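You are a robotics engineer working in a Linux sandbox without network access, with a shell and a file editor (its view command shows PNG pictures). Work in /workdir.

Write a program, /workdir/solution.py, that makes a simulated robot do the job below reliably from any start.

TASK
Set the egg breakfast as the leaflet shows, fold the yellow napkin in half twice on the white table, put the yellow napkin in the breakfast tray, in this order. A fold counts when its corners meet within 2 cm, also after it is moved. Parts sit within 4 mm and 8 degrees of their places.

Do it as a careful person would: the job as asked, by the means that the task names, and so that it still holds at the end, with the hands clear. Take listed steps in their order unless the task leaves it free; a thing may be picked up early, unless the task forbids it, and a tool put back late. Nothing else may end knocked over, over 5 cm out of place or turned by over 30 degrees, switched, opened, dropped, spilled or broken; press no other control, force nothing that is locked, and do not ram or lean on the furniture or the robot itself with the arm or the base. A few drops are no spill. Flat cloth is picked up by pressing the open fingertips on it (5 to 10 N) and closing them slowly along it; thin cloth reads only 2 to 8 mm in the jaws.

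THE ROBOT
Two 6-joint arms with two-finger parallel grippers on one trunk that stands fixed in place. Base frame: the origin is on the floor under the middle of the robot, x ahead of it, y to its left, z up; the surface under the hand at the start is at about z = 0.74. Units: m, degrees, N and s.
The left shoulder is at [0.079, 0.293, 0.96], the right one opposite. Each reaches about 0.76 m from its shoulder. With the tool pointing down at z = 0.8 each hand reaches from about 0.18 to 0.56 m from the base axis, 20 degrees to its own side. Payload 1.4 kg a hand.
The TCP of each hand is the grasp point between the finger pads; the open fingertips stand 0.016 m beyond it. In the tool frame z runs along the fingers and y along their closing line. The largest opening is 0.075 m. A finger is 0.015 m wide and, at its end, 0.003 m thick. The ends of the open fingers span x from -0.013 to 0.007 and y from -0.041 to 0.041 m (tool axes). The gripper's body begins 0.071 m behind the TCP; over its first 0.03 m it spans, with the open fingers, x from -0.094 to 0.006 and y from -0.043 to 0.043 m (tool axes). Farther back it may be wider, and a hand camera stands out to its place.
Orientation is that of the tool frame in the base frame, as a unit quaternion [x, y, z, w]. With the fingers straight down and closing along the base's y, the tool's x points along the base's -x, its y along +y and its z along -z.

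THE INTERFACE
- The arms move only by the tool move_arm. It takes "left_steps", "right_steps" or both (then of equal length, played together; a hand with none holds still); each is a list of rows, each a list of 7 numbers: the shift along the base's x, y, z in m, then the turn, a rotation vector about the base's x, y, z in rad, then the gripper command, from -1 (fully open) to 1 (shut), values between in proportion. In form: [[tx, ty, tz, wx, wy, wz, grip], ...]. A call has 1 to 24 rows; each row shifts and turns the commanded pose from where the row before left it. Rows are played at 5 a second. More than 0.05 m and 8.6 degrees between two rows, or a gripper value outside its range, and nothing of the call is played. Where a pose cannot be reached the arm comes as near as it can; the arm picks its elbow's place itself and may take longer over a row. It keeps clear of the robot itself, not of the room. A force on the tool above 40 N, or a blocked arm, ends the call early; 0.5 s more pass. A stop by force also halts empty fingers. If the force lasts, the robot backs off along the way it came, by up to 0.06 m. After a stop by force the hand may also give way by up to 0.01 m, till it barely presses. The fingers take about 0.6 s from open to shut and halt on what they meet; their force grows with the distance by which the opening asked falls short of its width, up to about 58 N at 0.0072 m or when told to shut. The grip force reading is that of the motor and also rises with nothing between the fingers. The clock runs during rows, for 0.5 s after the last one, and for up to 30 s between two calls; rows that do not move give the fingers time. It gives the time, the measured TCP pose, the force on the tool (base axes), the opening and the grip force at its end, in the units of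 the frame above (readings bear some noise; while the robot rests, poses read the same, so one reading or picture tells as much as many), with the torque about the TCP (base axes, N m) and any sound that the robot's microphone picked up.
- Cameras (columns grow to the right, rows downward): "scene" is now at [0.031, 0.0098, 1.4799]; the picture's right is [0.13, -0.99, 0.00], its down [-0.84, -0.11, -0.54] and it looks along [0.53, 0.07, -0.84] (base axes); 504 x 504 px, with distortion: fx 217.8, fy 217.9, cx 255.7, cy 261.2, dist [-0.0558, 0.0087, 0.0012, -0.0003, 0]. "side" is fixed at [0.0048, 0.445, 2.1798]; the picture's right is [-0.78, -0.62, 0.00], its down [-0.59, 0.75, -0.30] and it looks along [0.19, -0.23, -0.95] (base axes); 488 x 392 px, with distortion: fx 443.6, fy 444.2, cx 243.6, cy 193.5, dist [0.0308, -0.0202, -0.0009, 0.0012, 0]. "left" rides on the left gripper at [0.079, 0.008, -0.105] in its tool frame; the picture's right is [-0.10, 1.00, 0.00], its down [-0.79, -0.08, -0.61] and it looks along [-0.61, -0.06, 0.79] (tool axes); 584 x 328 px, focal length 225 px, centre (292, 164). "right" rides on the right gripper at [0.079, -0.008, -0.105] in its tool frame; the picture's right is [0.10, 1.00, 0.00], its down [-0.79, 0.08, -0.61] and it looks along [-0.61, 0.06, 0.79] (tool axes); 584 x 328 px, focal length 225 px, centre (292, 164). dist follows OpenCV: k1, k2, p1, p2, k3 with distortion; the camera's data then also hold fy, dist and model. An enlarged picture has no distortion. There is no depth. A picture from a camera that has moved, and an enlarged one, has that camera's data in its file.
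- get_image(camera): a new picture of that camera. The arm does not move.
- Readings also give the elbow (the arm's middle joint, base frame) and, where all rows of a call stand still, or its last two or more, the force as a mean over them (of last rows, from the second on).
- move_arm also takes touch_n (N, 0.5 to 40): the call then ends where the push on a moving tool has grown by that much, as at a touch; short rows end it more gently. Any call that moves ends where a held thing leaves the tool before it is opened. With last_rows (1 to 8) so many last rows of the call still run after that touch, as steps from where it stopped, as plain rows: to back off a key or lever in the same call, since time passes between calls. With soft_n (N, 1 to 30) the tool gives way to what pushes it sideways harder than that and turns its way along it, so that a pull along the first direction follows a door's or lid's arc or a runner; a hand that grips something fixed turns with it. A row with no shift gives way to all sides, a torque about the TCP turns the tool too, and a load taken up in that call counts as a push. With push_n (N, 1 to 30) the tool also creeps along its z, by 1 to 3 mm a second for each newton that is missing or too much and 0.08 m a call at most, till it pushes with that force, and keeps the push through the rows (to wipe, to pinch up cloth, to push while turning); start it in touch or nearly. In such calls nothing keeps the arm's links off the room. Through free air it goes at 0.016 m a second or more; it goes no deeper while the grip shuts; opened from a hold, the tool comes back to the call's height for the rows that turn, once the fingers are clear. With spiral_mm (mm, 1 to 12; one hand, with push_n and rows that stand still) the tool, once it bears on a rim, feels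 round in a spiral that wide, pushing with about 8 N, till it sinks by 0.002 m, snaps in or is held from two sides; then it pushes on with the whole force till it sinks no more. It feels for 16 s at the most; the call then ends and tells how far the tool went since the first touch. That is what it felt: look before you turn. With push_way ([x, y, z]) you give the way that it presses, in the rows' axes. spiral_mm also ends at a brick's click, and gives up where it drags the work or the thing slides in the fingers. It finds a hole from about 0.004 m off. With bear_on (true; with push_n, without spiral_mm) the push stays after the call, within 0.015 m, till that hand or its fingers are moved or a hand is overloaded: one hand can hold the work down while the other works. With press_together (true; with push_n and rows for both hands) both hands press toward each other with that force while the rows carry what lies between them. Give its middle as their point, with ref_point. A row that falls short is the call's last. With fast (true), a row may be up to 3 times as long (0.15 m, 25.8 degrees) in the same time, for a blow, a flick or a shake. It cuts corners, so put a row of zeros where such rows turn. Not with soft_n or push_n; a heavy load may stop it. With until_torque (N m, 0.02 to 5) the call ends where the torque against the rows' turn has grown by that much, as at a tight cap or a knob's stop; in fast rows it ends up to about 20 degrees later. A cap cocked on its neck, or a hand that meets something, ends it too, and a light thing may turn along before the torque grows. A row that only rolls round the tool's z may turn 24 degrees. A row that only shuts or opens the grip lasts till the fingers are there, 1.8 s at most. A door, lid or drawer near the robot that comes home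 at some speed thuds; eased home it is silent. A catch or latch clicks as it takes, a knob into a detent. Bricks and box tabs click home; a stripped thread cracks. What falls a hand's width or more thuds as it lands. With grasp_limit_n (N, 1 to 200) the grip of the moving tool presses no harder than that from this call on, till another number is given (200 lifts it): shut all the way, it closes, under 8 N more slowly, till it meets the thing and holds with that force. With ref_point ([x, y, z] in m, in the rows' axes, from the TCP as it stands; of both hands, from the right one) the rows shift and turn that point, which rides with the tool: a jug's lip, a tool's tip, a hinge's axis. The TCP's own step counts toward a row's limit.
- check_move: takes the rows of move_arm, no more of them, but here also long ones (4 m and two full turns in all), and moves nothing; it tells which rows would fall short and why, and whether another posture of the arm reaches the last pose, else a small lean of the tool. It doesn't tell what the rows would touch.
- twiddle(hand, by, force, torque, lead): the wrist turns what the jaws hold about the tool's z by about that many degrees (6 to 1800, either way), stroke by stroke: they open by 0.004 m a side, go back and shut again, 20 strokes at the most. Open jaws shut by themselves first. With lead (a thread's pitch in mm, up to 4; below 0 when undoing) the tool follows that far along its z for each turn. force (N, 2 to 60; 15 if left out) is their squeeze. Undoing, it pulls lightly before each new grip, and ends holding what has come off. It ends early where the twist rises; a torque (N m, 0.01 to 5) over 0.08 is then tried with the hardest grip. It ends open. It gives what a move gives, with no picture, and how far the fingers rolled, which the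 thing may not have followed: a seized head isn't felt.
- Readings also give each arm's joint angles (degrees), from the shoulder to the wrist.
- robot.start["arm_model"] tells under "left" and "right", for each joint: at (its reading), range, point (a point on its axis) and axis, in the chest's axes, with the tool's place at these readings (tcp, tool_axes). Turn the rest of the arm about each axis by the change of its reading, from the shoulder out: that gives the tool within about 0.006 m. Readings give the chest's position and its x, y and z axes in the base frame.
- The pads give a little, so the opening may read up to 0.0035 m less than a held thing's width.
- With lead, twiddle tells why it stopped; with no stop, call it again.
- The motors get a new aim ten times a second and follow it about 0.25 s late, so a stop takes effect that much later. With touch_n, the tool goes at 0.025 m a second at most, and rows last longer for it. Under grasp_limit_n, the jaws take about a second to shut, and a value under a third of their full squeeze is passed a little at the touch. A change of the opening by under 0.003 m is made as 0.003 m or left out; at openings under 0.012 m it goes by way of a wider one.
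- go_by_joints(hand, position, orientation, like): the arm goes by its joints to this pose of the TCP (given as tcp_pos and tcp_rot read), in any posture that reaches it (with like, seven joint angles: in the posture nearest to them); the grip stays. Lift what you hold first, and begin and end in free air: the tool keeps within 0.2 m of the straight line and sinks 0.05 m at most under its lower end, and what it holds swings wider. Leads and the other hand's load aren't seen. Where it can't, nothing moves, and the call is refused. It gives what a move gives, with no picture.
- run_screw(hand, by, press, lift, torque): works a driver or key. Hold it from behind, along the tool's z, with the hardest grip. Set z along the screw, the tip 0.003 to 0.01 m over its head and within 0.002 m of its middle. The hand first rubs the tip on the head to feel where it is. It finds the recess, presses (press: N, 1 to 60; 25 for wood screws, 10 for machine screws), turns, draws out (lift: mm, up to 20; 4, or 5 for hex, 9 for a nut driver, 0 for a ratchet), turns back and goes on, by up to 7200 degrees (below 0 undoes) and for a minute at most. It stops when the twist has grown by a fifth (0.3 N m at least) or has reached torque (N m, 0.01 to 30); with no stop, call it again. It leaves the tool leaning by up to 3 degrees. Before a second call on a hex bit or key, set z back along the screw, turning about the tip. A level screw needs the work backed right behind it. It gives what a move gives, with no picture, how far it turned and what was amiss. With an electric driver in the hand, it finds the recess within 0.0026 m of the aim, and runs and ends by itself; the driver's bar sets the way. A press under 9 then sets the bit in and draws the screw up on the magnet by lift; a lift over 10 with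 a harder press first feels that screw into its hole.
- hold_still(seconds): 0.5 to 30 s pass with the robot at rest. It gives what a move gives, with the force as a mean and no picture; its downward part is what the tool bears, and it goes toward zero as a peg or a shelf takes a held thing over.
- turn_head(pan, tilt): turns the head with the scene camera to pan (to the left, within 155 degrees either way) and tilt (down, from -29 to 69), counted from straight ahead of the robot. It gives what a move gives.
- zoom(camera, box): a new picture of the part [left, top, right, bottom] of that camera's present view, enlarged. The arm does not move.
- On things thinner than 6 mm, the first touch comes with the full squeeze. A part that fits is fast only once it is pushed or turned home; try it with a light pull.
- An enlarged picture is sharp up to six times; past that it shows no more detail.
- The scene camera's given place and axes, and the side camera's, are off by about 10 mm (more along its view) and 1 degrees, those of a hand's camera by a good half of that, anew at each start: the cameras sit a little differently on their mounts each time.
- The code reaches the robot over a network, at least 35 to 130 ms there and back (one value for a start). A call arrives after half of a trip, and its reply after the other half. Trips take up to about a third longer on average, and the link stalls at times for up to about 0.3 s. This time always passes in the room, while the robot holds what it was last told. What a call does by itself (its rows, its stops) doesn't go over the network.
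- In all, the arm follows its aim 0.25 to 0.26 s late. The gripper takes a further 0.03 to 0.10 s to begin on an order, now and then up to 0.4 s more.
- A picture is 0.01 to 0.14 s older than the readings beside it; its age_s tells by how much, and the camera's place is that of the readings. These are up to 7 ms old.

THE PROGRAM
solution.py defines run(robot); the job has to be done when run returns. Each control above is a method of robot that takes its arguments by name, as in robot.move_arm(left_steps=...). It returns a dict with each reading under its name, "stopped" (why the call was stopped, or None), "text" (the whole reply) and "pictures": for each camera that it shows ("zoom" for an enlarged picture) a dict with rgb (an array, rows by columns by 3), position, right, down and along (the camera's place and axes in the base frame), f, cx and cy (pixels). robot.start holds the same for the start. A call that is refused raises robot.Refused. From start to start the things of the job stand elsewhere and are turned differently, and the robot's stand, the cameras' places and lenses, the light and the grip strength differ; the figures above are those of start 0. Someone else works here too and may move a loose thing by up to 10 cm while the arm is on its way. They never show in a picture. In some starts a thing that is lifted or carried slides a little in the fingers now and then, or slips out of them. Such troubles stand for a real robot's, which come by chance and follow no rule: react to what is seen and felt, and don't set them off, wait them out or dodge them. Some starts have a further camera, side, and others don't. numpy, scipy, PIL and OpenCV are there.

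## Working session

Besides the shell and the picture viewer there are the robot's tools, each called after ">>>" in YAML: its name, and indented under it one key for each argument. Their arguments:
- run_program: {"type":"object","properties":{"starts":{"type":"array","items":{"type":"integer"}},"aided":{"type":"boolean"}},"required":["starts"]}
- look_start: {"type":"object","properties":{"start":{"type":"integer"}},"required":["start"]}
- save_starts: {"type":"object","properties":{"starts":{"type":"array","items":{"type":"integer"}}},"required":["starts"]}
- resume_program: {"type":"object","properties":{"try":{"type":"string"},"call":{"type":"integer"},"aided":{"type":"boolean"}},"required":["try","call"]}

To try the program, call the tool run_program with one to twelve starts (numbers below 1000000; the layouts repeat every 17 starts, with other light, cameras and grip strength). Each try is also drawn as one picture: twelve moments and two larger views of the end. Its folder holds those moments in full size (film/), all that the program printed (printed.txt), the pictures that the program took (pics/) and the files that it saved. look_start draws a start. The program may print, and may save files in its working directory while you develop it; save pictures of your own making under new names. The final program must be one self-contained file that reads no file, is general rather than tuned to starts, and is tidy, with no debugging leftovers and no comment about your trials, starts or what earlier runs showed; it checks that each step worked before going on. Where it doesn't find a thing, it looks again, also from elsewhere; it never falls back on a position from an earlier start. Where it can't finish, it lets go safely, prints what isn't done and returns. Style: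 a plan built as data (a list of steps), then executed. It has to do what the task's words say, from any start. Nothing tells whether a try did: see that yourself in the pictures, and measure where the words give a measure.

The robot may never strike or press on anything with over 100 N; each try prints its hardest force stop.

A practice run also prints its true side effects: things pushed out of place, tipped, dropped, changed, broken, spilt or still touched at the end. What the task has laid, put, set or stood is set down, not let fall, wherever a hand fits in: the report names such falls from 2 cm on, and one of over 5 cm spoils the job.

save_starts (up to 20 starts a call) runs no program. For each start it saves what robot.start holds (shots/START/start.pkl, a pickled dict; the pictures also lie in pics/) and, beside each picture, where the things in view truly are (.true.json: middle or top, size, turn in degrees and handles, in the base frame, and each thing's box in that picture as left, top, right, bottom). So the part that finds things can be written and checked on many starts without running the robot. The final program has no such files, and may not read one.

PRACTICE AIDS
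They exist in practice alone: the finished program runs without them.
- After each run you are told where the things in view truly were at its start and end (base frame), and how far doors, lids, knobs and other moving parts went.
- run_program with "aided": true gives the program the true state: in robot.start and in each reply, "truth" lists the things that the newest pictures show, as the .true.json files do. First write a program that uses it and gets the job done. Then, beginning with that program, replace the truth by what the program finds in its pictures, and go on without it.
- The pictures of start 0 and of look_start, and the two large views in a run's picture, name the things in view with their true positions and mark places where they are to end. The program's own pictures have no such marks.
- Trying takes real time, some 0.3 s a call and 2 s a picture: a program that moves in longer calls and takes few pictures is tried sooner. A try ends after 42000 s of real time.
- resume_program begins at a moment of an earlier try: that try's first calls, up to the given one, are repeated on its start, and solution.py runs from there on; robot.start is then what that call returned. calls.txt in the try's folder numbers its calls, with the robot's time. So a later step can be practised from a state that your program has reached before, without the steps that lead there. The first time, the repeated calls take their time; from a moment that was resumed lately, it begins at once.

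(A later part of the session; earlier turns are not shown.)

```bash
cd /workdir && cat src/p9c_folder.py
```

```text
# ---------------------------------------------------------------- folding the napkin

def swerve(levers, paths):
    """How far the flat napkin turns as a fingertip draws it along each of some paths.

    Points are complex numbers, and the levers run from the napkin's middle to the fingertip.
    """
    turns, gyration = 0, 0.135
    for step in np.diff(paths, axis=0):
        turns = turns + (np.conj(levers * np.exp(1j * turns)) * step).imag / (gyration ** 2 + np.abs(levers) ** 2)
    return turns


def complex_of(point):
    return point[0] + 1j * point[1]


class Bite:
    """How a corner is drawn over the table's left edge and gripped there (mm).

    These are the cloth's thickness, how far the corner juts out, and how far from the near hem the fingers take it.
    The drawing finger, which points that far below level (degrees), presses `ahead` of the near hem and `inward` along it.
    """

    def __init__(self, thickness, overhang, tail, ahead, inward, pitch=32, gain=1.0):
        self.thickness, self.overhang, self.tail = thickness * MM, overhang * MM, tail * MM
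        self.ahead, self.inward, self.pitch, self.gain = ahead * MM, inward * MM, pitch, gain

    def spot(self, corner, along):
        return on_table(corner + self.ahead * np.cross(along, Z) - self.inward * along, self.thickness)


SHEET, STRIP, PACKET = Bite(2, 25, 21, 60, 52, gain=1.07), Bite(4, 26, 26, 55, 50), Bite(8, 34, 12, 48, 48, pitch=40)


class Folder:
    """Folds the napkin and lays it in the tray.

    Cloth is taken by its faces: the left hand grips what has been drawn over the table's left edge, and the right hand
    grips the hem that the left hand has raised.  Corners are counted anticlockwise from the far right one.
    """
    SAIL = unit([0.145, 0.11, 0.275])

    def __init__(self, cell):
        self.cell, self.body, self.belief, self.hands = cell, cell.body, cell.belief, Hands(cell)
        self.left, self.right = self.body.arms
        self.width, self.length, self.yaw = 0.0, 0.0, 90 * DEG

    # ---- seeing

    def outline(self, arm=None, height=MM, around=None):
        """The napkin as a hand or, with no arm, the head sees it; the head looks to the left of the tray by default."""
        if arm:
            return Outline(self.belief.look(arm, around), self.cell.whites[arm.side], height)
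        y = self.belief.tray[1, 3]
        picture = self.belief.look(None, box(0.18, 0.75, y + 0.08, y + 0.62) if around is None else around)
        for arm in self.body.arms:
            for centre, radius in zip(*arm.spheres(arm.pose, arm.gap)):
                picture.block(np.tile(centre, (3, 1)), radius * picture.scale(centre))
        return Outline(picture, self.cell.whites['scene'], height)

    def survey(self, height=MM, yaw=0.0):
        """The napkin's outline and corners, seen with the arms out of the way, and with the head turned if need be."""
        self.cell.park(*self.body.arms)
        for pan in (None, 25, 0):
            if pan is not None:
                self.body.turn_head(pan, 57)
            with suppress(Trouble):
                outline = self.outline(None, height, None if pan is None else box(0.18, 0.8, -0.3, 0.65))
                return outline, outline.square(yaw)
        raise Trouble('the napkin is not to be seen')

    def measure(self):
        """The corners of the flat napkin, of which the tray may hide the first."""
        corners = self.survey()[1]
        corners[0] = corners[1] + corners[3] - corners[2]
        width, length = map(norm, sides(corners))
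        if abs(norm(corners[2] - corners[0]) - norm(corners[3] - corners[1])) > 0.06 or min(width, length) < 0.3:
            raise Trouble('the napkin does not lie flat')
        self.width, self.length = max(self.width, width), max(self.length, length)
        return corners

    def strip(self):
        return self.folded(self.width, self.length / 2, 2 * MM)

    def packet(self):
        return self.folded(self.width / 2, self.length / 2, 3 * MM, self.yaw)

    def folded(self, width, length, height, yaw=0.0):
        """The corners of the napkin, which should have been folded to about this size."""
        corners = self.survey(height, yaw)[1]
        if np.abs(np.linalg.norm(sides(corners), axis=1) - [width, length]).max() > 0.045:
            raise Trouble('the fold has not come out square')
        return corners

    def corner(self, arm, near, ways, reach, height=2 * MM):
        """A corner on the table as a hand or the head sees it, or where it is expected if it is hidden."""
        with suppress(Trouble):
            return on_table(self.outline(arm, height).corner(near, ways, reach))
        return near

    def jutting(self, near, along, bite):
        """The corner by the table's edge as if it didn't droop, seen from the left hand straight above the edge."""
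        arm, edge = self.left, self.cell.left
        above = on_table(near) + np.array([36 - 90 * max(along[0], 0), -14, 57]) * MM
        self.cell.travel({arm: self.hands.posture(arm, above, slanted(-47, 40), (15, 25, 10))}, {arm: 0})
        outline = self.outline(arm, bite.thickness / 2)
        (x, y), close = outline.points[:, :2].T, outline.around(near, 0.07)
        hem = outline.outermost(close & (np.abs(y - min(edge, near[1]) + 13 * MM) < 9 * MM), np.cross(Z, along))
        tip = outline.outermost(close & (np.abs(x - hem[0] - 0.02) < 0.02), Y)
        return on_table(hem + along * (tip[1] + 0.08 * max(tip[1] - edge, 0) - hem[1]) / along[1])

    def holds(self, arm):
        return 0.3 * MM < arm.gap < 14 * MM

    def insist(self, *arms):
        if not all(map(self.holds, arms)):
            raise Trouble('the napkin has slipped out')

    # ---- moving it over the table

    def free(self):
        """Draws the napkin out from under the tray if that stands on it, while the right hand lifts the tray's rim."""
        for _ in range(3):
            corners = self.measure()
            hem = corners[0] + np.linspace(0, 1, 30)[:, None] * (corners[3] - corners[0])
            gap = (np.abs(apply(inv(self.belief.tray), hem)[:, :2]) - TRAY.HALF).max(1).min()
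            if gap > 3 * MM:
                return
            rim, spot = self.lift_rim(), on_table(corners.mean(0) + 0.11 * Y, SHEET.thickness)
            try:
                self.haul([spot, spot + (18 * MM - gap) * Y])
            finally:
                self.lower_rim(rim)
            self.cell.find_tray()
        raise Trouble('the tray stands on the napkin')

    def lift_rim(self):
        """Tips the tray a little by its left wall.  Returns the tool's pose for setting it down."""
        arm, tray, opening = self.right, self.belief.tray, 35 * MM
        out = tray[:3, 0] * np.sign(tray[1, 0])
        ahead = np.cross(out, Z)
        rim = tray[:3, 3] + (TRAY.HALF[0] - TRAY.WALL / 2) * out - 0.01 * ahead + 11 * MM * Z
        T = self.hands.posture(arm, rim, pointing(heading(ahead), 20 * DEG), (5, 40, 2), [0.06 * Z], opening=opening, room=2 * MM)
        self.cell.travel({arm: shifted(T, 0.06 * Z)}, {arm: opening})
        self.body.move({arm: arm.line(shifted(T, 0.025 * Z), 0.07)}, rest=1)
        self.body.settle({arm: arm.target}, MM, 2)
        self.body.move({arm: arm.line(T, 0.05)}, rest=1)
        self.body.grip(arm, 0, 4)
        self.body.grip(arm, 0, 2)
        if abs(arm.gap - TRAY.WALL) < 6 * MM:
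            tipped = nudge(np.r_[0, 0, 0, 3.6 * DEG * ahead], tray[:3, 3] - TRAY.HALF[0] * out) @ T
            self.body.move({arm: arm.line(tipped, 0.04)}, rest=2, free=False, pushes=[2 * Z])
        return T

    def lower_rim(self, T):
        arm = self.right
        self.body.move({arm: arm.line(T, 0.04)}, rest=1, free=False)
        self.body.grip(arm, 35 * MM, 3)
        self.body.move({arm: arm.line(shifted(T, 0.06 * Z), 0.07)}, free=False)
        self.cell.park(*self.body.arms)

    def haul(self, points):
        wish = pointing(heading(points[len(points) // 2] - self.left.base))
        self.hands.drag(self.left, points, wish, (25, 15, 60), 7)

    @property
    def nearest(self):
        """How near to the robot the left hand can grip at the table's edge."""
        return 0.345 if self.cell.left < 0.388 else 0.325

    @property
    def tray_side(self):
        """How far to the left the tray reaches."""
        return apply(self.belief.tray, TRAY.HALF[0] * np.array([X, -X]))[:, 1].max()

    def bring(self):
        """Draws the flat napkin to where both hands can take its near hem.  Returns its corners."""
        for attempt in range(4):
            corners = self.measure()
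            spot = complex_of(SHEET.spot(corners[2], unit(sides(corners)[0])))
            path = spot + np.linspace(0, 1j, 12) * (self.cell.left + SHEET.overhang - corners[2, 1]) / SHEET.gain
            later = path[-1] + (complex_of(corners.T) - spot) * np.exp(1j * swerve(spot - complex_of(corners.mean(0)), path))
            misses = [(self.nearest - later[2].real) / (6 * MM), (0.316 - later[3].real) / (6 * MM), (later[2].real - 0.38) / 0.02,
                      abs(np.angle(later[1] - later[2]) + 3 * DEG) / (7 * DEG)]
            course = self.course(corners)
            if max(misses) < 1 + 0.8 * attempt or norm(course[-1] - course[0]) < 8 * MM:
                return corners
            self.haul(course)
        raise Trouble('the napkin cannot be brought within reach')

    def course(self, corners):
        """The fingertip's way that brings the flat napkin beside the table's edge, and turns it square as it trails."""
        corner, left, far = map(complex_of, (corners[2], *sides(corners)))
        u, v, bulge = (grid.ravel() for grid in np.meshgrid(*[np.linspace(0.1, 0.9, 12)] * 2, np.linspace(-0.16, 0.16, 5)))
        spots, levers = corner - u * left + v * far, (0.5 - u) * left + (v - 0.5) * far
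        goal = np.clip(corner.real, self.nearest, 0.36) + 1j * (self.cell.left - 0.02)
        shares, turns = np.linspace(0, 1, 25)[:, None], 4 * DEG - np.angle(far)
        for _ in range(2):
            ways = goal + (spots - corner) * np.exp(1j * turns) - spots
            paths = spots + shares * ways * (1 + 4j * bulge * (1 - shares))
            turns = swerve(levers, paths)
        lacks = [np.abs(turns + np.angle(far) - 4 * DEG) / (4 * DEG), np.abs(bulge) / 0.12,
                 (paths.imag.max(0) - self.cell.left + 0.023) / 0.002, (max(self.cell.near + 0.03, 0.265) - paths.real.min(0)) / 0.005,
                 (0.07 - (np.conj(levers) * ways).real / np.abs(ways)) / 0.05,
                 (np.abs(paths - complex_of(self.left.base)).max(0) - 0.5) / 0.04]
        best = paths[::4, (np.maximum(lacks, 0) ** 2).sum(0).argmin()]
        return [np.array([point.real, point.imag, TABLE + SHEET.thickness]) for point in best]

    # ---- taking it at the table's edge

    def by_edge(self, x):
        """Gives the open left hand's pose at the table's edge, for a height of the lower fingertip and a share of the way out."""
        point, out = np.array([x, self.cell.left + 9 * MM, TABLE + 6 * MM]), np.array([-0.03, 0.05, 0])
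        R = self.hands.posture(self.left, point, slanted(-47, 27), (15, 25, 10), [out - 0.015 * Z, out + 0.06 * Z], opening=OPEN)[:3, :3]
        return lambda height, share=0.0: opened(held_at(on_table(point + share * out, height), R, END), OPEN)

    def reach_under(self, at, height):
        """Brings the open left hand down beside the table, and near to its edge."""
        arm = self.left
        self.cell.travel({arm: at(0.03, 1)}, {arm: OPEN})
        self.body.move(through({arm: [arm.target, at(height, 1), at(height, 0.4)]}, 0.08), rest=1)
        self.body.settle({arm: arm.target}, 2 * MM, 1)

    def find_edges(self):
        """Sees where the table ends beside the napkin, and has the left hand feel exactly where that is."""
        outline, corners = self.survey()
        start, white = on_table(corners[2] + 0.02 * X - 0.02 * Y), self.cell.whites['scene']
        self.cell.left = table_edge(outline.picture, white, start, Y, 0.35 * X)
        self.cell.near = -table_edge(outline.picture, white, start, -X, -0.35 * Y)
        self.cell.backdrop.pose[0, 3] = max(self.cell.backdrop.pose[0, 3], corners[:, 0].max() + 0.02)
        arm, at = self.left, self.by_edge(self.nearest + 0.035)
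        self.reach_under(at, -0.02)
        spot = self.hands.touch(arm, at(-0.02), Y, self.cell.left, 3, 8 * MM)
        felt = apply(arm.pose, spot)[1]
        self.cell.left = np.clip(self.cell.left, felt - 15 * MM, felt + 5 * MM)
        self.belief.feel(arm, spot, Y, self.cell.left)
        self.body.move(through({arm: [arm.pose, at(-0.02, 1), at(0.03, 1)]}, 0.08), free=False)

    def present(self, corner, along, bite):
        """Draws the cloth until a corner juts over the table's edge, and returns where that corner is.

        The near hem runs `along` to the corner.
        """
        for attempt in range(5):
            lack = self.cell.left + bite.overhang - corner[1]
            if abs(lack) > (4 + attempt) * MM:
                spot = bite.spot(corner, along)
                points = [spot, spot + lack / bite.gain * Y]
                corner = corner + bite.gain * self.hands.drag(self.left, points, slanted(-48, bite.pitch), (15, 25, 10), 4.5)
            elif attempt:
                return corner
            corner = self.jutting(corner, along, bite)
        raise Trouble("the napkin cannot be drawn over the table's edge")

    def grip(self, corner, bite):
        """Raises the lower finger under the jutting cloth, and shuts the upper one on it.  Tells whether that holds it."""
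        arm, at, low = self.left, self.by_edge(corner[0] + bite.tail), -bite.overhang - 8 * MM
        self.reach_under(at, low)
        for gap in np.array([5, 10, 15]) * MM:
            under = against(at(low), OPEN, Y, self.cell.left + gap)
            up = shifted(under, (6 * MM - low) * Z)
            self.body.move({arm: arm.line(under, 0.05) + [under] + arm.line(up, 0.05, under)}, rest=1, free=False)
            if up[2, 3] - arm.pose[2, 3] < 14 * MM:
                openings, shut = np.linspace(OPEN, 0, 7), opened(shifted(up, 2 * MM * Z), -OPEN)
                self.body.move({arm: [opened(shut, opening) for opening in openings[1:]]}, {arm: openings}, rest=3, free=False)
                if self.holds(arm):
                    return True
                break
        self.body.grip(arm, 0.05, 2)
        self.hands.draw({arm: [0.03 * Y, 0.045 * Y + 0.08 * Z]})
        return False

    def take(self, find, bite):
        """Takes the cloth with the left hand by the third of the corners that `find` gives.  Returns where they all lay then."""
        for _ in range(3):
            corners = on_table(find())
            with suppress(Trouble):
                corner = self.present(corners[2], unit(corners[2] - corners[3]), bite)
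                if self.grip(corner, bite):
                    return corners + corner - corners[2]
        raise Trouble('the napkin cannot be gripped')

    # ---- the first fold
< truncated lines 287-369 >
....clip((other[1] - self.tray_side - 0.01) / 0.04, 0, 1)
        out = unit(-room * along - (1 - 0.65 * room) * ahead)
        self.body.play({arm: [arm.aim] * 3}, {arm: [12 * MM]})
        self.hands.draw({arm: [0.01 * out + 0.004 * Z, 0.046 * out + 0.008 * Z, 0.052 * out + 0.06 * Z]})
        Corner(self, self.packet()[2], unit(ahead + along)).tidy()

    # ---- into the tray

    def turn_packet(self):
        """Turns the packet until its loose corners point over the table's edge.  Returns its corners, those third."""
        goal = -20 * DEG
        for attempt in range(4):
            corners = self.packet()
            lack = goal - heading(corners[0] - corners[2]) - 45 * DEG
            if abs(lack) < (15 + 5 * attempt) * DEG:
                return corners
            middle, lever = on_table(corners.mean(0), PACKET.thickness), unit(corners[2] - corners[0])
            self.hands.wheel(self.left, middle + 0.055 * lever, middle - 0.082 * lever, lack)
            self.yaw = goal
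        raise Trouble('the folded napkin cannot be turned')

    def put_in_tray(self):
        """Lifts the packet by its four loose corners, and lays it on the tray's bed from the opposite corner on."""
        corners, arm, tray = self.take(self.turn_packet, PACKET), self.left, self.belief.tray
        start, way, diagonal = fingertips(arm.target), unit(corners[0] - corners[2]), np.hypot(self.width, self.length) / 2
        hang, skew = diagonal - (start - corners[2]) @ way, wrap(heading(arm.target[:3, 2]) - heading(way)) / DEG
        across = level(wrap(4 * heading(tray[:3, 0])) / 4 - 45 * DEG)
        far = apply(tray, TRAY.BED) + (diagonal / 2 + 0.004) * across

        def key(point, way, pitch=45):
            return {arm: (point, rot(heading(way) * Z) @ rot(pitch * DEG * Y) @ slanted(skew, 0), (40, 12, 15))}

        def over(back, height, pitch=45):
            return key(far - back * across + height * Z, across, pitch)

        self.hands.glide([key(start + out * way + up * Z, way, pitch) for out, up, pitch in
                          ((0.005, 0.04, 32), (0.04, 0.125, 42), (0.1, hang + 0.005, 45), (0.12, hang + 0.05, 45))], 0.09, rest=2)
        self.insist(arm)
        back = next((back for back in np.arange(0.004, 0.07, 0.005) if arm.margin(held_at(
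            far - back * across + (hang + 0.03) * Z, slanted(heading(far - arm.base) / DEG, 12), END)) > 6 * DEG), 0.07)
        halfway = on_table((start + 0.12 * way + far - back * across) / 2, hang + 0.055)
        self.hands.glide([key(halfway, way + across), over(back, hang + 0.03)], 0.12, rest=3)
        self.hands.glide([over(back, hang - 0.005), over(max(back + 0.025, 0.042), hang - 0.035), over(0.102, hang - 0.095),
                          over(hang - 0.06, 0.07, 38), over(hang - 0.026, 0.04, 31), over(hang - 0.015, 0.026, 28)], 0.06, rest=1)
        self.insist(arm)
        self.body.move({arm: [opened(arm.target, opening * MM) for opening in (4, 8, 8)]}, {arm: [18 * MM]}, free=False)
        self.hands.draw({arm: [-0.012 * across + 0.006 * Z, -0.03 * across + 0.016 * Z, -0.04 * across + 0.07 * Z]})
        Corner(self, far - (diagonal - 0.012) * across, across, TRAY.FLOOR).tidy(11 * MM)

    def check_tray(self):
        """Looks whether the folded napkin lies within the tray's bed."""
        self.cell.park(*self.body.arms)
        tray = self.belief.tray
        outline = self.outline(None, 0.015, apply(tray, box(-0.17, 0.17, -0.22, 0.15, 0, 0.02)))
        if np.abs(apply(inv(tray), outline.points) - TRAY.BED)[:, :2].max() > TRAY.HALF[0] + 0.015:
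            raise Trouble('the napkin does not lie within the tray')

    def let_go(self):
        """Lowers what the hands still hold to the table, lets go of it and clears the hands away."""
        arms = [arm for arm in self.body.arms if arm.opening == 0 and self.holds(arm)]
        with suppress(Trouble):
            if arms:
                self.hands.draw({arm: [min(0, TABLE + 0.03 - fingertips(arm.target)[2]) * Z] for arm in arms})
                self.hands.open(arms, 0.03)
                self.hands.draw({arm: [0.06 * Z - 0.04 * arm.target[:3, 2]] for arm in arms})
        self.cell.park(*self.body.arms)


class Drape:
    """The first fold, from when both hands hold the near hem, each some way in from its corner.

    Places count from the middle of the lane's near end: `ahead` along it, and `left` across it.
    """

    def __init__(self, folder, insets, tail):
        self.folder, self.hands, self.insets = folder, folder.hands, insets
        self.arms = left, right = folder.body.arms
        self.tails = {left: tail + 10 * MM, right: 30 * MM}
        edge, tray = folder.cell.left, folder.tray_side
        self.yaw, self.back = (4 * DEG, 0.068) if edge > 0.448 else (0.0, 0.088)
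        self.ahead, self.left = level(self.yaw), level(self.yaw + np.pi / 2)
        middle = np.array([0.365, np.clip(tray + folder.width / 2 + 0.04, edge - 0.195, edge - 0.178), TABLE])
        self.lane = {arm: middle + arm.sign * folder.width / 2 * self.left for arm in self.arms}
        self.corners, self.drop = dict(self.lane), folder.length - 0.02
        self.hem = unit(fingertips(left.target) - fingertips(right.target))
        self.skew = np.arcsin(self.hem @ right.target[:3, 2]) / DEG + 4

    def key(self, ahead, height, pitches, landing=False):
        """The held corners that far ahead of the lower ones and above them, with the hands pitched down by so many degrees."""
        left, right = self.arms
        wishes = {left: (rot(pitches[0] * DEG * Y) @ slanted(-48, 27), (15, 20, 25)),
                  right: (rot(pitches[1] * DEG * Y) @ slanted(self.skew, 0), (45, 6, 20))}
        return {arm: (self.corners[arm] + (ahead + self.tails[arm]) * self.ahead
                      + (height + (0.03 - self.tails[arm]) / 2) * Z
                      - arm.sign * (self.insets[arm] - (1 + 3.5 * landing) * MM) * self.left, rot(self.yaw * Z) @ wish, leeway)
                for arm, (wish, leeway) in wishes.items()}

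    def top(self):
        return self.key(-self.back, self.drop + 0.02, (36, 25))

    def hang(self):
        """Lifts the napkin clear of the table, keeping the hem just slack."""
        (left, right), top = self.arms, self.top()
        starts, ends = (np.array(points) for points in ([fingertips(arm.target) for arm in self.arms], [top[arm][0] for arm in self.arms]))
        keys = []
        for share, up in ((0.12, 0.16), (0.35, 0.42), (0.6, 0.68), (0.82, 0.88)):
            hem = rot(share * between(self.hem, self.left)) @ self.hem
            middle = starts.mean(0) + [share * up, share, up] * (ends - starts).mean(0)
            half = ((1 - share) * norm(starts[0] - starts[1]) + share * norm(ends[0] - ends[1]) - 6 * MM) / 2
            ahead = unit(np.cross(hem, Z))
            frame = np.c_[ahead, hem, np.cross(ahead, hem)] @ rot((90 - 65 * share) * DEG * Y)
            keys.append({left: (middle + half * hem, blend(left.target, pose(rotation=top[left][1]), share)[:3, :3], top[left][2]),
                         right: (middle - half * hem, frame @ slanted(self.skew, 0), top[right][2])})
        self.hands.glide(keys + [top], 0.11, rest=3)
        self.folder.insist(*self.arms)

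    def see_inset(self, arm):
        """Sees how far the hanging napkin sticks out beside the fingers, on their camera's side."""
        with suppress(Trouble):
            x, y, _ = self.folder.outline(arm).in_tool(arm.pose, 12 * MM).T
            seen = x[(np.abs(y - 2 * MM) < 0.01) & (x < 0.1)].max(initial=0) - 6 * MM
            self.insets[arm] = np.clip(seen, self.insets[arm] - 0.012, self.insets[arm] + 0.012)

    def see_hem(self):
        """Sees where the lower corners have come to lie.  The right arm may hide its own."""
        left, right = self.arms
        with suppress(Trouble):
            outline = self.folder.outline(None, 2 * MM)
            self.corners[left] = on_table(outline.corner(self.corners[left], (-self.ahead, self.left), 0.11))
            self.corners[right] = on_table(outline.hem_end(self.corners[left], -self.folder.width * self.left, -self.ahead))
            seen = on_table(outline.corner(self.corners[right], (-self.ahead, -self.left), 0.04))
            if (seen - self.corners[right]) @ self.left < 0.016:
                self.corners[right] = seen

    def sight(self, reach):
        """Has each hand see the corner under it.  Tells whether both are there, with no pleat in the hem between them."""
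        before, (left, right) = dict(self.corners), self.arms
        for arm in self.arms:
            self.corners[arm] = self.folder.corner(arm, before[arm], (-self.ahead, arm.sign * self.left), reach, 3 * MM)
        return (all(self.corners[arm] is not before[arm] for arm in self.arms)
                and norm(self.corners[left] - self.corners[right]) > self.folder.width - 0.028)

    def lay_out(self):
        """Lays the free half on the table, and brings the held corners back over the free ones."""
        key, glide, drop = self.key, self.hands.glide, self.drop
        glide([key(0.015 - self.back, drop - 0.008, (36, 25)), key(0.02, drop - 0.026, (40, 25)),
               key(0.07, drop - 0.052, (40, 23)), key(0.11, drop - 0.082, (40, 20)), key(0.143, 0.22, (40, 18))], 0.08)
        self.see_hem()
        glide([key(self.folder.length / 2 - 0.022, 0.18, (40, 15))], 0.07)
        self.see_hem()
        glide([key(0.111, 0.164, (36, 15)), key(0.052, 0.114, (25, 22)), key(0.026, 0.07, (14, 28))], 0.07, rest=1)
        self.folder.insist(*self.arms)

    def take_up(self):
        """Lifts the napkin clear again, with its hem drawn tauter."""
        keys = [self.key(0.06, 0.125, (25, 22)), self.key(0.12, 0.18, (38, 17))]
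        self.corners, self.insets = dict(self.lane), {arm: inset - 2.5 * MM for arm, inset in self.insets.items()}
        keys += [self.key(0.1, self.drop - 0.06, (40, 20)), self.key(0.01, self.drop, (40, 25)), self.top()]
        self.hands.glide(keys, 0.12, rest=8)

    def fold(self):
        self.hang()
        self.see_inset(self.arms[1])
        self.lay_out()
        for _ in range(2):
            if self.sight(0.045):
                break
            self.take_up()
            self.lay_out()
        else:
            self.sight(0.07)
        self.hands.glide([self.key(0.014, 0.043, (4, 31), True)], 0.05, rest=1)
        self.sight(0.02)
        self.hands.glide([self.key(0.0045, 0.024, (0, 31), True), self.key(0, 0.015, (0, 31), True)], 0.04, rest=1)
        self.release()

    def release(self):
        """Draws the fingers out from the corners."""
        left, right = self.arms
        for arm, up in ((right, 0.011), (left, 0.008)):
            self.hands.open([arm], 18 * MM)
            out = -unit(flat(arm.target[:3, 2]))
            self.hands.draw({arm: [0.034 * out + up * Z, 0.048 * out + 2 * up * Z, 0.052 * out + 0.06 * Z]})


class Corner:
    """Loose corners of the folded napkin that lie on one another, on a floor at some height, and the hand that evens them."""
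    SPAN = 28 * MM

    def __init__(self, folder, tip, inward, floor=0.0):
        self.folder, self.hands, self.cell = folder, folder.hands, folder.cell
        self.tip, self.inward, self.floor = on_table(tip, floor), inward, floor
        self.arm, self.other = sorted(folder.body.arms, key=lambda arm: norm(arm.base - tip))

    def tidy(self, allowed=6 * MM):
        """Strokes the layers flat, and draws the top one on for as long as it falls short of the others by more than is allowed."""
        self.cell.park(self.other)
        with suppress(Trouble):
            self.smooth()
            for _ in range(4):
                shortfalls = self.shortfalls()
                hem = int(shortfalls[1][0] > shortfalls[0][0])
                if shortfalls[hem][0] < allowed:
                    break
                self.draw_on(hem, *shortfalls[hem])

    def look(self, reach=0.025):
        outline = self.folder.outline(self.arm, self.floor + 2 * MM)
        self.tip = outline.corner(self.tip, [rot(turn * DEG * Z) @ -self.inward for turn in (45, -45)], reach)
        return outline

    def shortfalls(self):
        return self.look().shortfalls(self.tip, self.inward)

    def hover(self, point, wish, leeway, opening=0.0):
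        """Brings the hand over a point, and returns its pose there on the floor."""
        arm, needs = self.arm, dict(opening=opening, room=4 * MM)
        T = self.hands.posture(arm, on_table(point, self.floor), wish, leeway, [0.06 * Z], **needs)
        if self.hands.crowding(arm, T, **needs) > 4 or norm(rotvec(wish.T @ T[:3, :3]) / np.radians(leeway)) > 2.5:
            raise Trouble("the napkin's corner is out of reach")
        self.cell.travel({arm: shifted(T, 0.06 * Z)}, {arm: opening})
        return T

    def smooth(self):
        """Strokes the layers flat, from within."""
        arm = self.arm
        T = self.hover(self.tip + 0.03 * self.inward, pointing(heading(self.tip - arm.base)), (12, 12, 60))
        self.look(0.045)
        T = held_at(self.tip + 0.016 * self.inward + MM * Z, T[:3, :3], END)
        self.folder.body.move(through({arm: [arm.target, shifted(T, 0.035 * self.inward + 0.03 * Z), shifted(T, 0.012 * Z)]}, 0.06), free=False)
        try:
            self.hands.touch(arm, T, Z, fingertips(T)[2], 3)
        finally:
            self.hands.rise(arm)

    def across(self, way):
        """The tool's rotation that points down and closes along a way."""
        return max((pointing(heading(side * np.cross(Z, way))) for side in (1, -1)), key=lambda R: R[:, 0] @ (self.arm.base - self.tip))

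    def square(self, hem, depth):
        """Pushes the layers that stick out at a hem in by so much, with the shut fingers sliding on the floor."""
        way, along = (rot(sign * (45 - 90 * hem) * DEG * Z) @ self.inward for sign in (1, -1))
        offset = 9 * MM * along - 12 * MM * way
        T = self.hover(self.tip + offset, self.across(way), (8, 8, 12))
        self.look()
        T = held_at(on_table(self.tip + offset, self.floor), T[:3, :3], END)
        self.hands.stroke(self.arm, [T, shifted(T, (9 * MM + depth) * way)], 2)

    def draw_on(self, hem, lack, spot, way):
        """Draws the top layer towards a hem with one fingertip, while the other pins the layers that show there."""
        arm, opening = self.arm, min(lack, 0.02) + self.SPAN
        T = self.hover(spot + (opening / 2 + 4.5 * MM) * way, rot(3 * DEG * np.cross(way, Z)) @ self.across(way), (3, 8, 8), opening)
        again, seen, _ = self.shortfalls()[hem]
        if again > lack / 2:
            travel = min((lack + again) / 2, 0.018) + 3 * MM
            openings = np.linspace(opening, opening - travel, 1 + round(travel / 0.005))[1:]
            try:
                self.hands.press(arm, shifted(T, flat(seen - spot)), 6)
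                self.folder.body.play({arm: [arm.aim] * (len(openings) + 3)}, {arm: openings})
            finally:
                self.hands.rise(arm)
```

```bash
cd /workdir && cat src/p9b*.py; cat src/p9d*.py
```

```text
# ---------------------------------------------------------------- moves for handling cloth

END = np.array([1, 0, 16]) * MM
END_CORNERS = np.array([[6, 0, 16], [-5, 0, 16], [-13, 0, 8]]) * MM


def flat(v):
    return np.asarray(v) * [1, 1, 0]


def on_table(point, height=0.0):
    return flat(point) + (TABLE + height) * Z


def fingertips(T):
    return apply(T, END)


def slanted(yaw, pitch, roll=-90):
    """A tool rotation that points to a heading and that far below level, by default with one finger over the other (degrees)."""
    return pointing(yaw * DEG, (90 - pitch) * DEG) @ rot(roll * DEG * Z)


def opened(T, opening):
    """The pose in which the lower finger stays where it is at T when the shut hand opens."""
    return shifted(T, np.sign(T[2, 1]) * T[:3, 1] * opening / 2)


def leading(T, gap, normal):
    """The fingertips' corner that first meets a face with this normal; at an upright face, that of the lower finger."""
    corners = lattice(END_CORNERS, np.outer([gap / 2, gap / 2 + 3 * MM, -gap / 2, -gap / 2 - 3 * MM], Y))
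    if normal[2] == 0:
        corners = corners[apply(T, corners)[:, 2] < fingertips(T)[2]]
    return corners[(apply(T, corners) @ normal).argmin()]


def against(T, gap, normal, offset):
    """The pose, shifted along the normal, in which the fingertips just meet the plane with that normal and offset."""
    return shifted(T, (offset - apply(T, leading(T, gap, normal)) @ normal) * normal)


def through(keys, speed):
    """For each arm a path that eases its fingertips through its key poses, in step with the other's."""
    tips = {arm: [T @ pose(END) for T in poses] for arm, poses in keys.items()}
    lengths = np.max([[max(norm((B - A)[:3, 3]), 0.14 * norm(rotvec(B @ inv(A)))) for A, B in zip(poses, poses[1:])]
                      for poses in tips.values()], axis=0)
    marks = np.r_[0, np.cumsum(lengths + 1e-6)]
    places = np.interp(eased(marks[-1], speed) * marks[-1], marks, np.arange(len(marks))) * (1 - 1e-9)
    return {arm: [blend(poses[int(u)], poses[int(u) + 1], u % 1) @ pose(-END) for u in places] for arm, poses in tips.items()}


class Hands:
    """Moves of the fingertips, in which the wrists give way as far as reach and room demand."""
    TURNS = np.array([v for v in lattice(*(np.outer([0, 1, -1], axis) for axis in (X, Y, Z))) if 0 < np.abs(v).sum() < 3])

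    def __init__(self, cell):
        self.cell, self.body = cell, cell.body

    def crowding(self, arm, T, opening=4 * MM, others=(), room=8 * MM):
        """The cost of a pose for coming near the joints' limits, the robot's body, the things or the other arm."""
        lacks = [(7 * DEG - arm.margin(T)) / (1.5 * DEG), (12 * MM - arm.guard(T)) / (3 * MM),
                 (room - self.cell.clearance(arm, T, opening, touching=True)) / (2 * MM),
                 (42 * MM - self.cell.apart({**dict(others), arm: T}, opening)) / (8 * MM)]
        return (np.maximum(lacks, 0) ** 2).sum()

    def posture(self, arm, point, wish, leeway=(15, 15, 15), also=(), start=None, **needs):
        """The pose with the fingertips at a point that keeps nearest to a wished rotation.

        The leeway is in degrees about the tool's axes.  The pose has to be possible `also` when shifted by some offsets.
        """
        def cost(x):
            T = held_at(point, wish @ rot(x), END)
            return ((x / np.radians(leeway)) ** 2).sum() + sum(self.crowding(arm, shifted(T, by), **needs) for by in (0, *also))

        starts = [np.zeros(3)] + ([] if start is None else [rotvec(wish.T @ start[:3, :3])])
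        best, x = min(((cost(x), x) for x in starts), key=first)
        turns, step = unit(self.TURNS), 12 * DEG
        while step > DEG and best > 0:
            for k, turn in enumerate(turns):
                value = cost(x + step * turn)
                if value < best - 1e-3:
                    best, x, turns = value, x + step * turn, np.roll(turns, -k, 0)
                    break
            else:
                step /= 2
        return held_at(point, wish @ rot(x), END)

    def glide(self, keys, speed, rest=0, opening=4 * MM):
        """Takes fingertips through keys, each of which gives some arms a point, a wished rotation and its leeway."""
        poses = {arm: [arm.target] for arm in keys[0]}
        for key in keys:
            for arm, wanted in key.items():
                latest = {other: path[-1] for other, path in poses.items()}
                poses[arm].append(self.posture(arm, *wanted, start=latest[arm], others=latest, opening=opening))
        if self.body.move(through(poses, speed), rest=rest, free=False)['stopped']:
            raise Trouble('a hand has met something')

    def draw(self, ways, speed=0.05):
        """Takes each of some hands through offsets from where it is, without turning it."""
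        keys = [{arm: (fingertips(arm.target) + by, arm.target[:3, :3]) for arm, by in zip(ways, offsets)}
                for offsets in zip(*ways.values())]
        self.glide(keys, speed, opening=max(arm.opening for arm in ways))

    def open(self, arms, opening):
        """Opens hands by raising the upper finger."""
        self.body.move({arm: [opened(arm.target, share * opening) for share in (0.5, 1, 1)] for arm in arms},
                       {arm: [opening] for arm in arms}, free=False)

    def touch(self, arm, T, normal, offset, force=5, margin=0.0):
        """Feels, near the pose T and from a margin before it, for a face of the table.  Returns the tool's spot that meets it."""
        T, push, share = against(T, arm.opening, normal, offset), -force * normal, 0
        for depth in np.arange(MM - margin, 20 * MM, 8 * MM):
            path = arm.line(shifted(T, -depth * normal), 0.035)
            shares = [share] * len(path) + ([1, 1] if share else [0.33, 0.66, 1, 1, 1])
            self.body.move({arm: path}, rest=len(shares) - len(path), free=False, pushes=np.outer(shares, push))
            unhindered, share = arm.true(arm.goal + arm.give(arm.goal, push), arm.errors), 1
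            if (fingertips(arm.pose) - fingertips(unhindered)) @ normal > 4.5 * MM:
                return leading(arm.pose, arm.opening, normal)
        raise Trouble('the table is not to be felt')

    def probe(self, arm, point, wish, leeway):
        """Feels for the top at a point, in about the wished posture.  Returns the tool's spot and the motor angles at the touch."""
        T = self.posture(arm, point, wish, leeway, [0.07 * Z], room=14 * MM)
        self.cell.travel({arm: shifted(T, 0.07 * Z)}, {arm: 0})
        self.body.move({arm: arm.line(shifted(T, 0.03 * Z), 0.07)}, rest=1)
        touched = self.touch(arm, T, Z, point[2], 4, 12 * MM), arm.q
        self.body.move({arm: arm.line(shifted(T, 0.07 * Z), 0.07, arm.pose)}, free=False)
        return touched

    def press(self, arm, T, force):
        """Lowers the fingertips from above a pose until they press on what lies there.  Returns the tool's spot that does."""
        low = shifted(T, 0.025 * Z)
        self.body.move({arm: arm.line(low, 0.07)}, rest=1)
        self.body.settle({arm: low}, 1.5 * MM, 2)
        return self.touch(arm, T, Z, fingertips(T)[2], force)

    def rise(self, arm):
        self.body.move({arm: arm.line(shifted(arm.pose, 0.06 * Z), 0.06, arm.pose)}, free=False)

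    def stroke(self, arm, keys, force):
        """Presses the shut fingertips on cloth and slides them through key poses.  Returns how far they have gone."""
        height = fingertips(keys[0])[2]
        self.cell.travel({arm: shifted(keys[0], 0.065 * Z)}, {arm: 0})
        self.cell.belief.feel(arm, self.press(arm, keys[0], 5), Z, height)
        start = fingertips(arm.pose)
        path = [against(shifted(T, start - fingertips(keys[0])), 0, Z, height) for T in through({arm: keys}, 0.06)[arm]]
        steps = flat(np.diff([start, *map(fingertips, path)], axis=0))
        pushes = force * (0.25 * steps / np.maximum(np.linalg.norm(steps, axis=1, keepdims=True), MM) - Z)
        self.body.move({arm: path}, rest=2, free=False, pushes=pushes)
        end = fingertips(arm.pose)
        top = self.posture(arm, end + 0.055 * Z, keys[-1][:3, :3])
        self.body.move({arm: [held_at(end + 0.055 * share * Z, blend(keys[-1], top, share ** 2)[:3, :3], END)
                              for share in (0.02, 0.08, 0.2, 0.45, 0.8, 1)]}, free=False)
        return flat(end - start)

    def drag(self, arm, points, wish, leeway, force):
        """Draws cloth along with the shut fingers, through points on its top.  Returns how far they have gone."""
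        needs = dict(also=[0.06 * Z + 0.012 * unit(flat(points[-1] - arm.base))], room=12 * MM)
        start = self.posture(arm, points[0], wish, leeway, **needs)
        end = self.posture(arm, points[-1], start[:3, :3], **needs)
        start = self.posture(arm, points[0], end[:3, :3], **needs)
        points = [*points[:-1], points[-1] + 2 * MM * unit(points[-1] - points[-2])]
        keys = [held_at(point, blend(start, end, k / (len(points) - 1))[:3, :3], END) for k, point in enumerate(points)]
        return self.stroke(arm, keys, force)

    def wheel(self, arm, point, pivot, angle):
        """Turns cloth about a pivot, with the shut fingers pressed on a point of its top and turning along."""
        shares, options = np.linspace(0, 1, 7), []
        points = [np.minimum(pivot + rot(share * angle * Z) @ (point - pivot), [2, self.cell.left - 0.03, 2]) for share in shares]
        for swing in (0, 15, -15, 30):
            middle = heading(points[3] - arm.base) + swing * DEG
            keys = [self.posture(arm, point, pointing(middle + (share - 0.5) * angle), (8, 25, 1), [0.05 * Z], room=12 * MM)
                    for point, share in zip(points, shares)]
            options.append((sum(self.crowding(arm, T, room=12 * MM) + 3 * (1 + T[2, 2]) for T in keys), keys))
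            if options[-1][0] < 2:
                break
        self.stroke(arm, min(options, key=first)[1], 4.5)


# ---------------------------------------------------------------- the job

Step = namedtuple('Step', 'name action tries vital', defaults=(1, True))


def breakfast():
    """The parts in the leaflet's order, with the tray's rings counted from the leaflet's left."""
    def seat(ring, height, route, hidden):
        return Seat(pose([TRAY.RINGS[ring][0], TRAY.RING_Y, height * MM]), route, hidden * MM)

    cups = [Part('egg cup', CUP, 30, seat(ring, 6, RING, 7)) for ring in (0, 3)]
    return [*cups,
            Part('salt shaker', SALT, 30, seat(1, 6, RING, 7)),
            Part('pepper shaker', PEPPER, 30, seat(2, 6, RING, 7)),
            Part('brown boiled egg', BROWN_EGG, 14, seat(0, 32.3, BOWL, 19), cups[0]),
            Part('white boiled egg', WHITE_EGG, 14, seat(3, 32.3, BOWL, 19), cups[1]),
            Part('wooden egg spoon', SPOON, 25, Seat(pose([0, 0.0788, 0.016]), SLOT))]


def plan(cell, setter, folder):
    """The job's steps in their order.  Each checks its result; the job ends at a vital one that fails."""
    return [Step('find the tray', cell.find_tray, tries=2),
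            *(Step(f'calibrate the {arm.side} arm', partial(cell.calibrate, arm), tries=2) for arm in cell.body.arms[::-1]),
            Step('get the napkin clear of the tray', folder.free, tries=2, vital=False),
            *(Step(f'set the {part.name}', partial(setter.set, part), vital=False) for part in setter.parts),
            Step('complete the breakfast', partial(setter.complete, 0.9), vital=False),
            Step("find the table's edge", folder.find_edges, tries=2),
            Step('fold the napkin once', folder.fold_once, tries=2),
            Step('fold the napkin again', folder.fold_again, tries=2),
            Step('put the napkin in the tray', folder.put_in_tray, tries=2),
            Step('have the napkin within the tray', folder.check_tray, vital=False),
            Step('have the breakfast still set', partial(setter.complete, 1.4), vital=False)]


def perform(step, let_go):
    """Carries a step out, and lets go safely after each try that fails.  Returns what has gone wrong, or None."""
    for _ in range(step.tries):
        try:
            step.action()
            return None
        except Exception as error:
            problem = error
        with suppress(Exception):
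            let_go()
    return problem


def execute(steps, let_go):
    for k, step in enumerate(steps):
        problem = perform(step, let_go)
        if problem:
            print(f'Failed to {step.name}: {problem}.')
            if step.vital:
                print('Not done: ' + '; '.join(step.name for step in steps[k:]) + '.')
                return


def run(robot):
    cell = Cell(robot)
    setter, folder = Setter(cell, breakfast()), Folder(cell)
    execute(plan(cell, setter, folder), folder.let_go)
```

```bash
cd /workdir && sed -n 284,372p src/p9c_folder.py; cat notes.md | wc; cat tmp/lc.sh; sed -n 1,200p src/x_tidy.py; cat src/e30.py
```

```text
        raise Trouble('the napkin cannot be gripped')

    # ---- the first fold

    def fold_once(self):
        """Hangs the napkin from its near corners, lays its free half out towards the robot, and brings the held half back on it."""
        corner, other = self.take(self.bring, SHEET)[2:]
        other = self.corner(None, other, (-X, -Y), 0.08)
        along, hold = unit(corner - other), flat(fingertips(self.left.pose) - corner)
        insets, tail = {self.left: -hold @ along}, hold @ np.cross(along, Z)
        self.raise_hem(other, insets[self.left])
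        insets[self.right] = self.straddle(other)
        Drape(self, insets, tail).fold()
        corners = self.strip()
        left, ahead = map(unit, sides(corners))
        Corner(self, corners[2], unit(ahead - left)).tidy()
        Corner(self, corners[3], unit(ahead + left)).tidy()

    def raise_hem(self, corner, inset):
        """Lifts the left hand until the near hem rises steeply from its other corner."""
        arm, start = self.left, fingertips(self.left.pose)
        way = corner + (max(self.width, self.length) - inset) * self.SAIL - start
        self.hands.glide([{arm: (start + [across, across, up] * way, slanted(-48, 27 + 28 * up), (15, 20, 25))}
                          for across, up in ((0.06, 0.25), (0.4, 0.7), (1, 1))], 0.09, rest=2)
        self.insist(arm)

    def straddle(self, corner):
        """Grips the rising hem with the right hand, and returns about how far from its corner."""
        arm, opening, wish = self.right, 0.07, slanted(heading(self.SAIL) / DEG + 3, 36, 0)
        for up in np.array([42, 58, 74]) * MM:
            self.cell.park(arm)
            corner = self.corner(None, corner, (level(-140 * DEG),), 0.06)
            point = corner + np.array([8.2, 29.5, 33]) * MM + (up - 45 * MM) * self.SAIL + 13 * MM * wish[:, 2]
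            T = self.hands.posture(arm, point, wish, (10, 10, 8), [-0.05 * wish[:, 2]], opening=opening)
            before = shifted(T, -0.05 * T[:3, 2])
            with suppress(Trouble):
                self.cell.travel({arm: before}, {arm: opening})
                self.body.settle({arm: before}, 1.5 * MM, 2)
                self.body.move({arm: arm.line(T, 0.05)}, rest=1, free=False)
                self.body.play({arm: [arm.aim] * 6}, {arm: [0.05, 0.03, 0.015, 0]}, grasp_limit_n=200)
                if self.holds(arm):
                    return up - 5 * MM
                self.body.grip(arm, opening, 2)
                self.body.move({arm: arm.line(before, 0.06)}, free=False)
        raise Trouble("the napkin's second corner cannot be gripped")

    # ---- the second fold

    def fold_again(self):
        """Turns the strip's left end over, and lays it on the right end."""
        arm, spot = self.left, on_table(self.strip()[3] + 0.045 * X + 0.03 * Y, STRIP.thickness)

        def wish(ahead, turned):
            return rot((36 + 109 * turned) * DEG * ahead) @ slanted(-45, 0), (15, 20, 25)

        touched, q = self.hands.probe(arm, spot, *wish(X, 1))
        corner, other = self.take(self.strip, STRIP)[2:]
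        other = self.corner(None, other, (-X, -Y), 0.06)
        along, start = unit(corner - other), on_table(fingertips(arm.pose))
        ahead = np.cross(along, Z)
        hold = (start - corner) @ ahead * ahead - (start - corner) @ along * along
        span = norm(other + hold - start)
        self.belief.feel(arm, touched, Z, spot[2], q)

        def key(back, height, turned):
            return {arm: (other + hold + (back - 2 * MM) * along + height * Z, *wish(ahead, turned))}

        def sight(reach):
            return self.corner(arm, other, (-ahead, -along), reach, 3 * MM)

        other = other + 2 * MM * ahead - 5 * MM * along
        way = [key(0.97 * span, 0.04, 0.1), key(0.78 * span, 0.112, 0.3), key(0.48 * span, 0.172, 0.55)]
        for _ in range(2):
            self.hands.glide(way + [key(0.085, 0.158, 0.68), key(0.046, 0.123, 0.8)], 0.085, rest=1)
            self.insist(arm)
            other = sight(0.04)
            self.hands.glide([key(0.02, 0.074, 0.95)], 0.07, rest=1)
            other = sight(0.035)
            self.hands.glide([key(0.006, 0.04, 1)], 0.06, rest=1)
            before, other = other, sight(0.03)
            if norm(other - before) < 7 * MM:
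                break
            other = other + (other - before) / 2
            way = [key(0.025, 0.08, 0.95), key(0.05, 0.13, 0.8)]
        self.hands.glide([key(0.001, 0.026, 1), key(0, 0.016, 1)], 0.04, rest=1)
        room = np.clip((other[1] - self.tray_side - 0.01) / 0.04, 0, 1)
        out = unit(-room * along - (1 - 0.65 * room) * ahead)
        self.body.play({arm: [arm.aim] * 3}, {arm: [12 * MM]})
        self.hands.draw({arm: [0.01 * out + 0.004 * Z, 0.046 * out + 0.008 * Z, 0.052 * out + 0.06 * Z]})
     56    1758   10589
#!/bin/bash
# lc.sh RUN "regex" starts...
r=$1; p=$2; shift; shift
for s in "$@"; do echo "== $s"; sed -E 's/^\[([0-9]+) t=[0-9]+ r=[0-9]+\]/\1/' runs/${r}_start$s/log.txt | grep -E "$p" | sed -E 's/, /,/g; s/  +/ /g' | cut -c1-${W:-150}; done
def watch_tidy(robot,c,F):
    tidy,smooth,short,draw,hover=Corner.tidy,Corner.smooth,Corner.shortfalls,Corner.draw_on,Corner.hover
    def stack(s):
        K=corners(robot); ws=[rot(a*DEG*Z)@s.inward for a in (45,-45)]; order=[i for i in (0,3,2,1) if norm(flat(K[i]-s.tip))<.07]
        if order==[2,1]: order=[1,2]
        P=K[order]; return 'K%s u %s v %s z %s max %d'%(''.join(map(str,order)),*(I((P-s.tip0)@w) for w in ws),I(P[:,2]-TABLE-s.floor),max([0]+I([norm(a-b) for a,b in itertools.combinations(P,2)])))
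    def guard(f,name):
        def h(s,*a,**k):
            try: return f(s,*a,**k)
            except Trouble as e: robot.say('TROUBLE',name,e); raise
        return h
    def ti(s,*a):
        s.tip0=s.tip; robot.say('TIDY',s.arm.side,'span',I(s.SPAN),stack(s)); tidy(s,*a); robot.say('TIDIED',stack(s))
    def sh(s): r=short(s); robot.say('  short',I([x[0] for x in r]),stack(s)); return r
    def dr(s,hem,lack,spot,way):
        H=F.hands; rise,press=H.rise,H.press
        def p(arm,T,f):
            r=press(arm,T,f); c.belief.look(arm); robot.say('  pressed',hem,'gap',mm(arm.gap),'off',I((fingertips(arm.pose)-fingertips(T))@way),'z',I(fingertips(arm.pose)[2]-TABLE),stack(s)); return r
        def r(arm): c.belief.look(arm); robot.say('  squeezed gap',mm(arm.gap),stack(s)); rise(arm)
        H.rise,H.press=r,p
        try: draw(s,hem,lack,spot,way)
        finally: H.rise,H.press=rise,press
    Corner.tidy,Corner.shortfalls,Corner.draw_on,Corner.smooth=ti,guard(sh,'short'),guard(dr,'draw'),guard(smooth,'smooth')
    return stack
@recorded
def run(robot):
    c,F,shots=start_cloth(robot); watch_tidy(robot,c,F); cloth(robot,c,F,shots)
```

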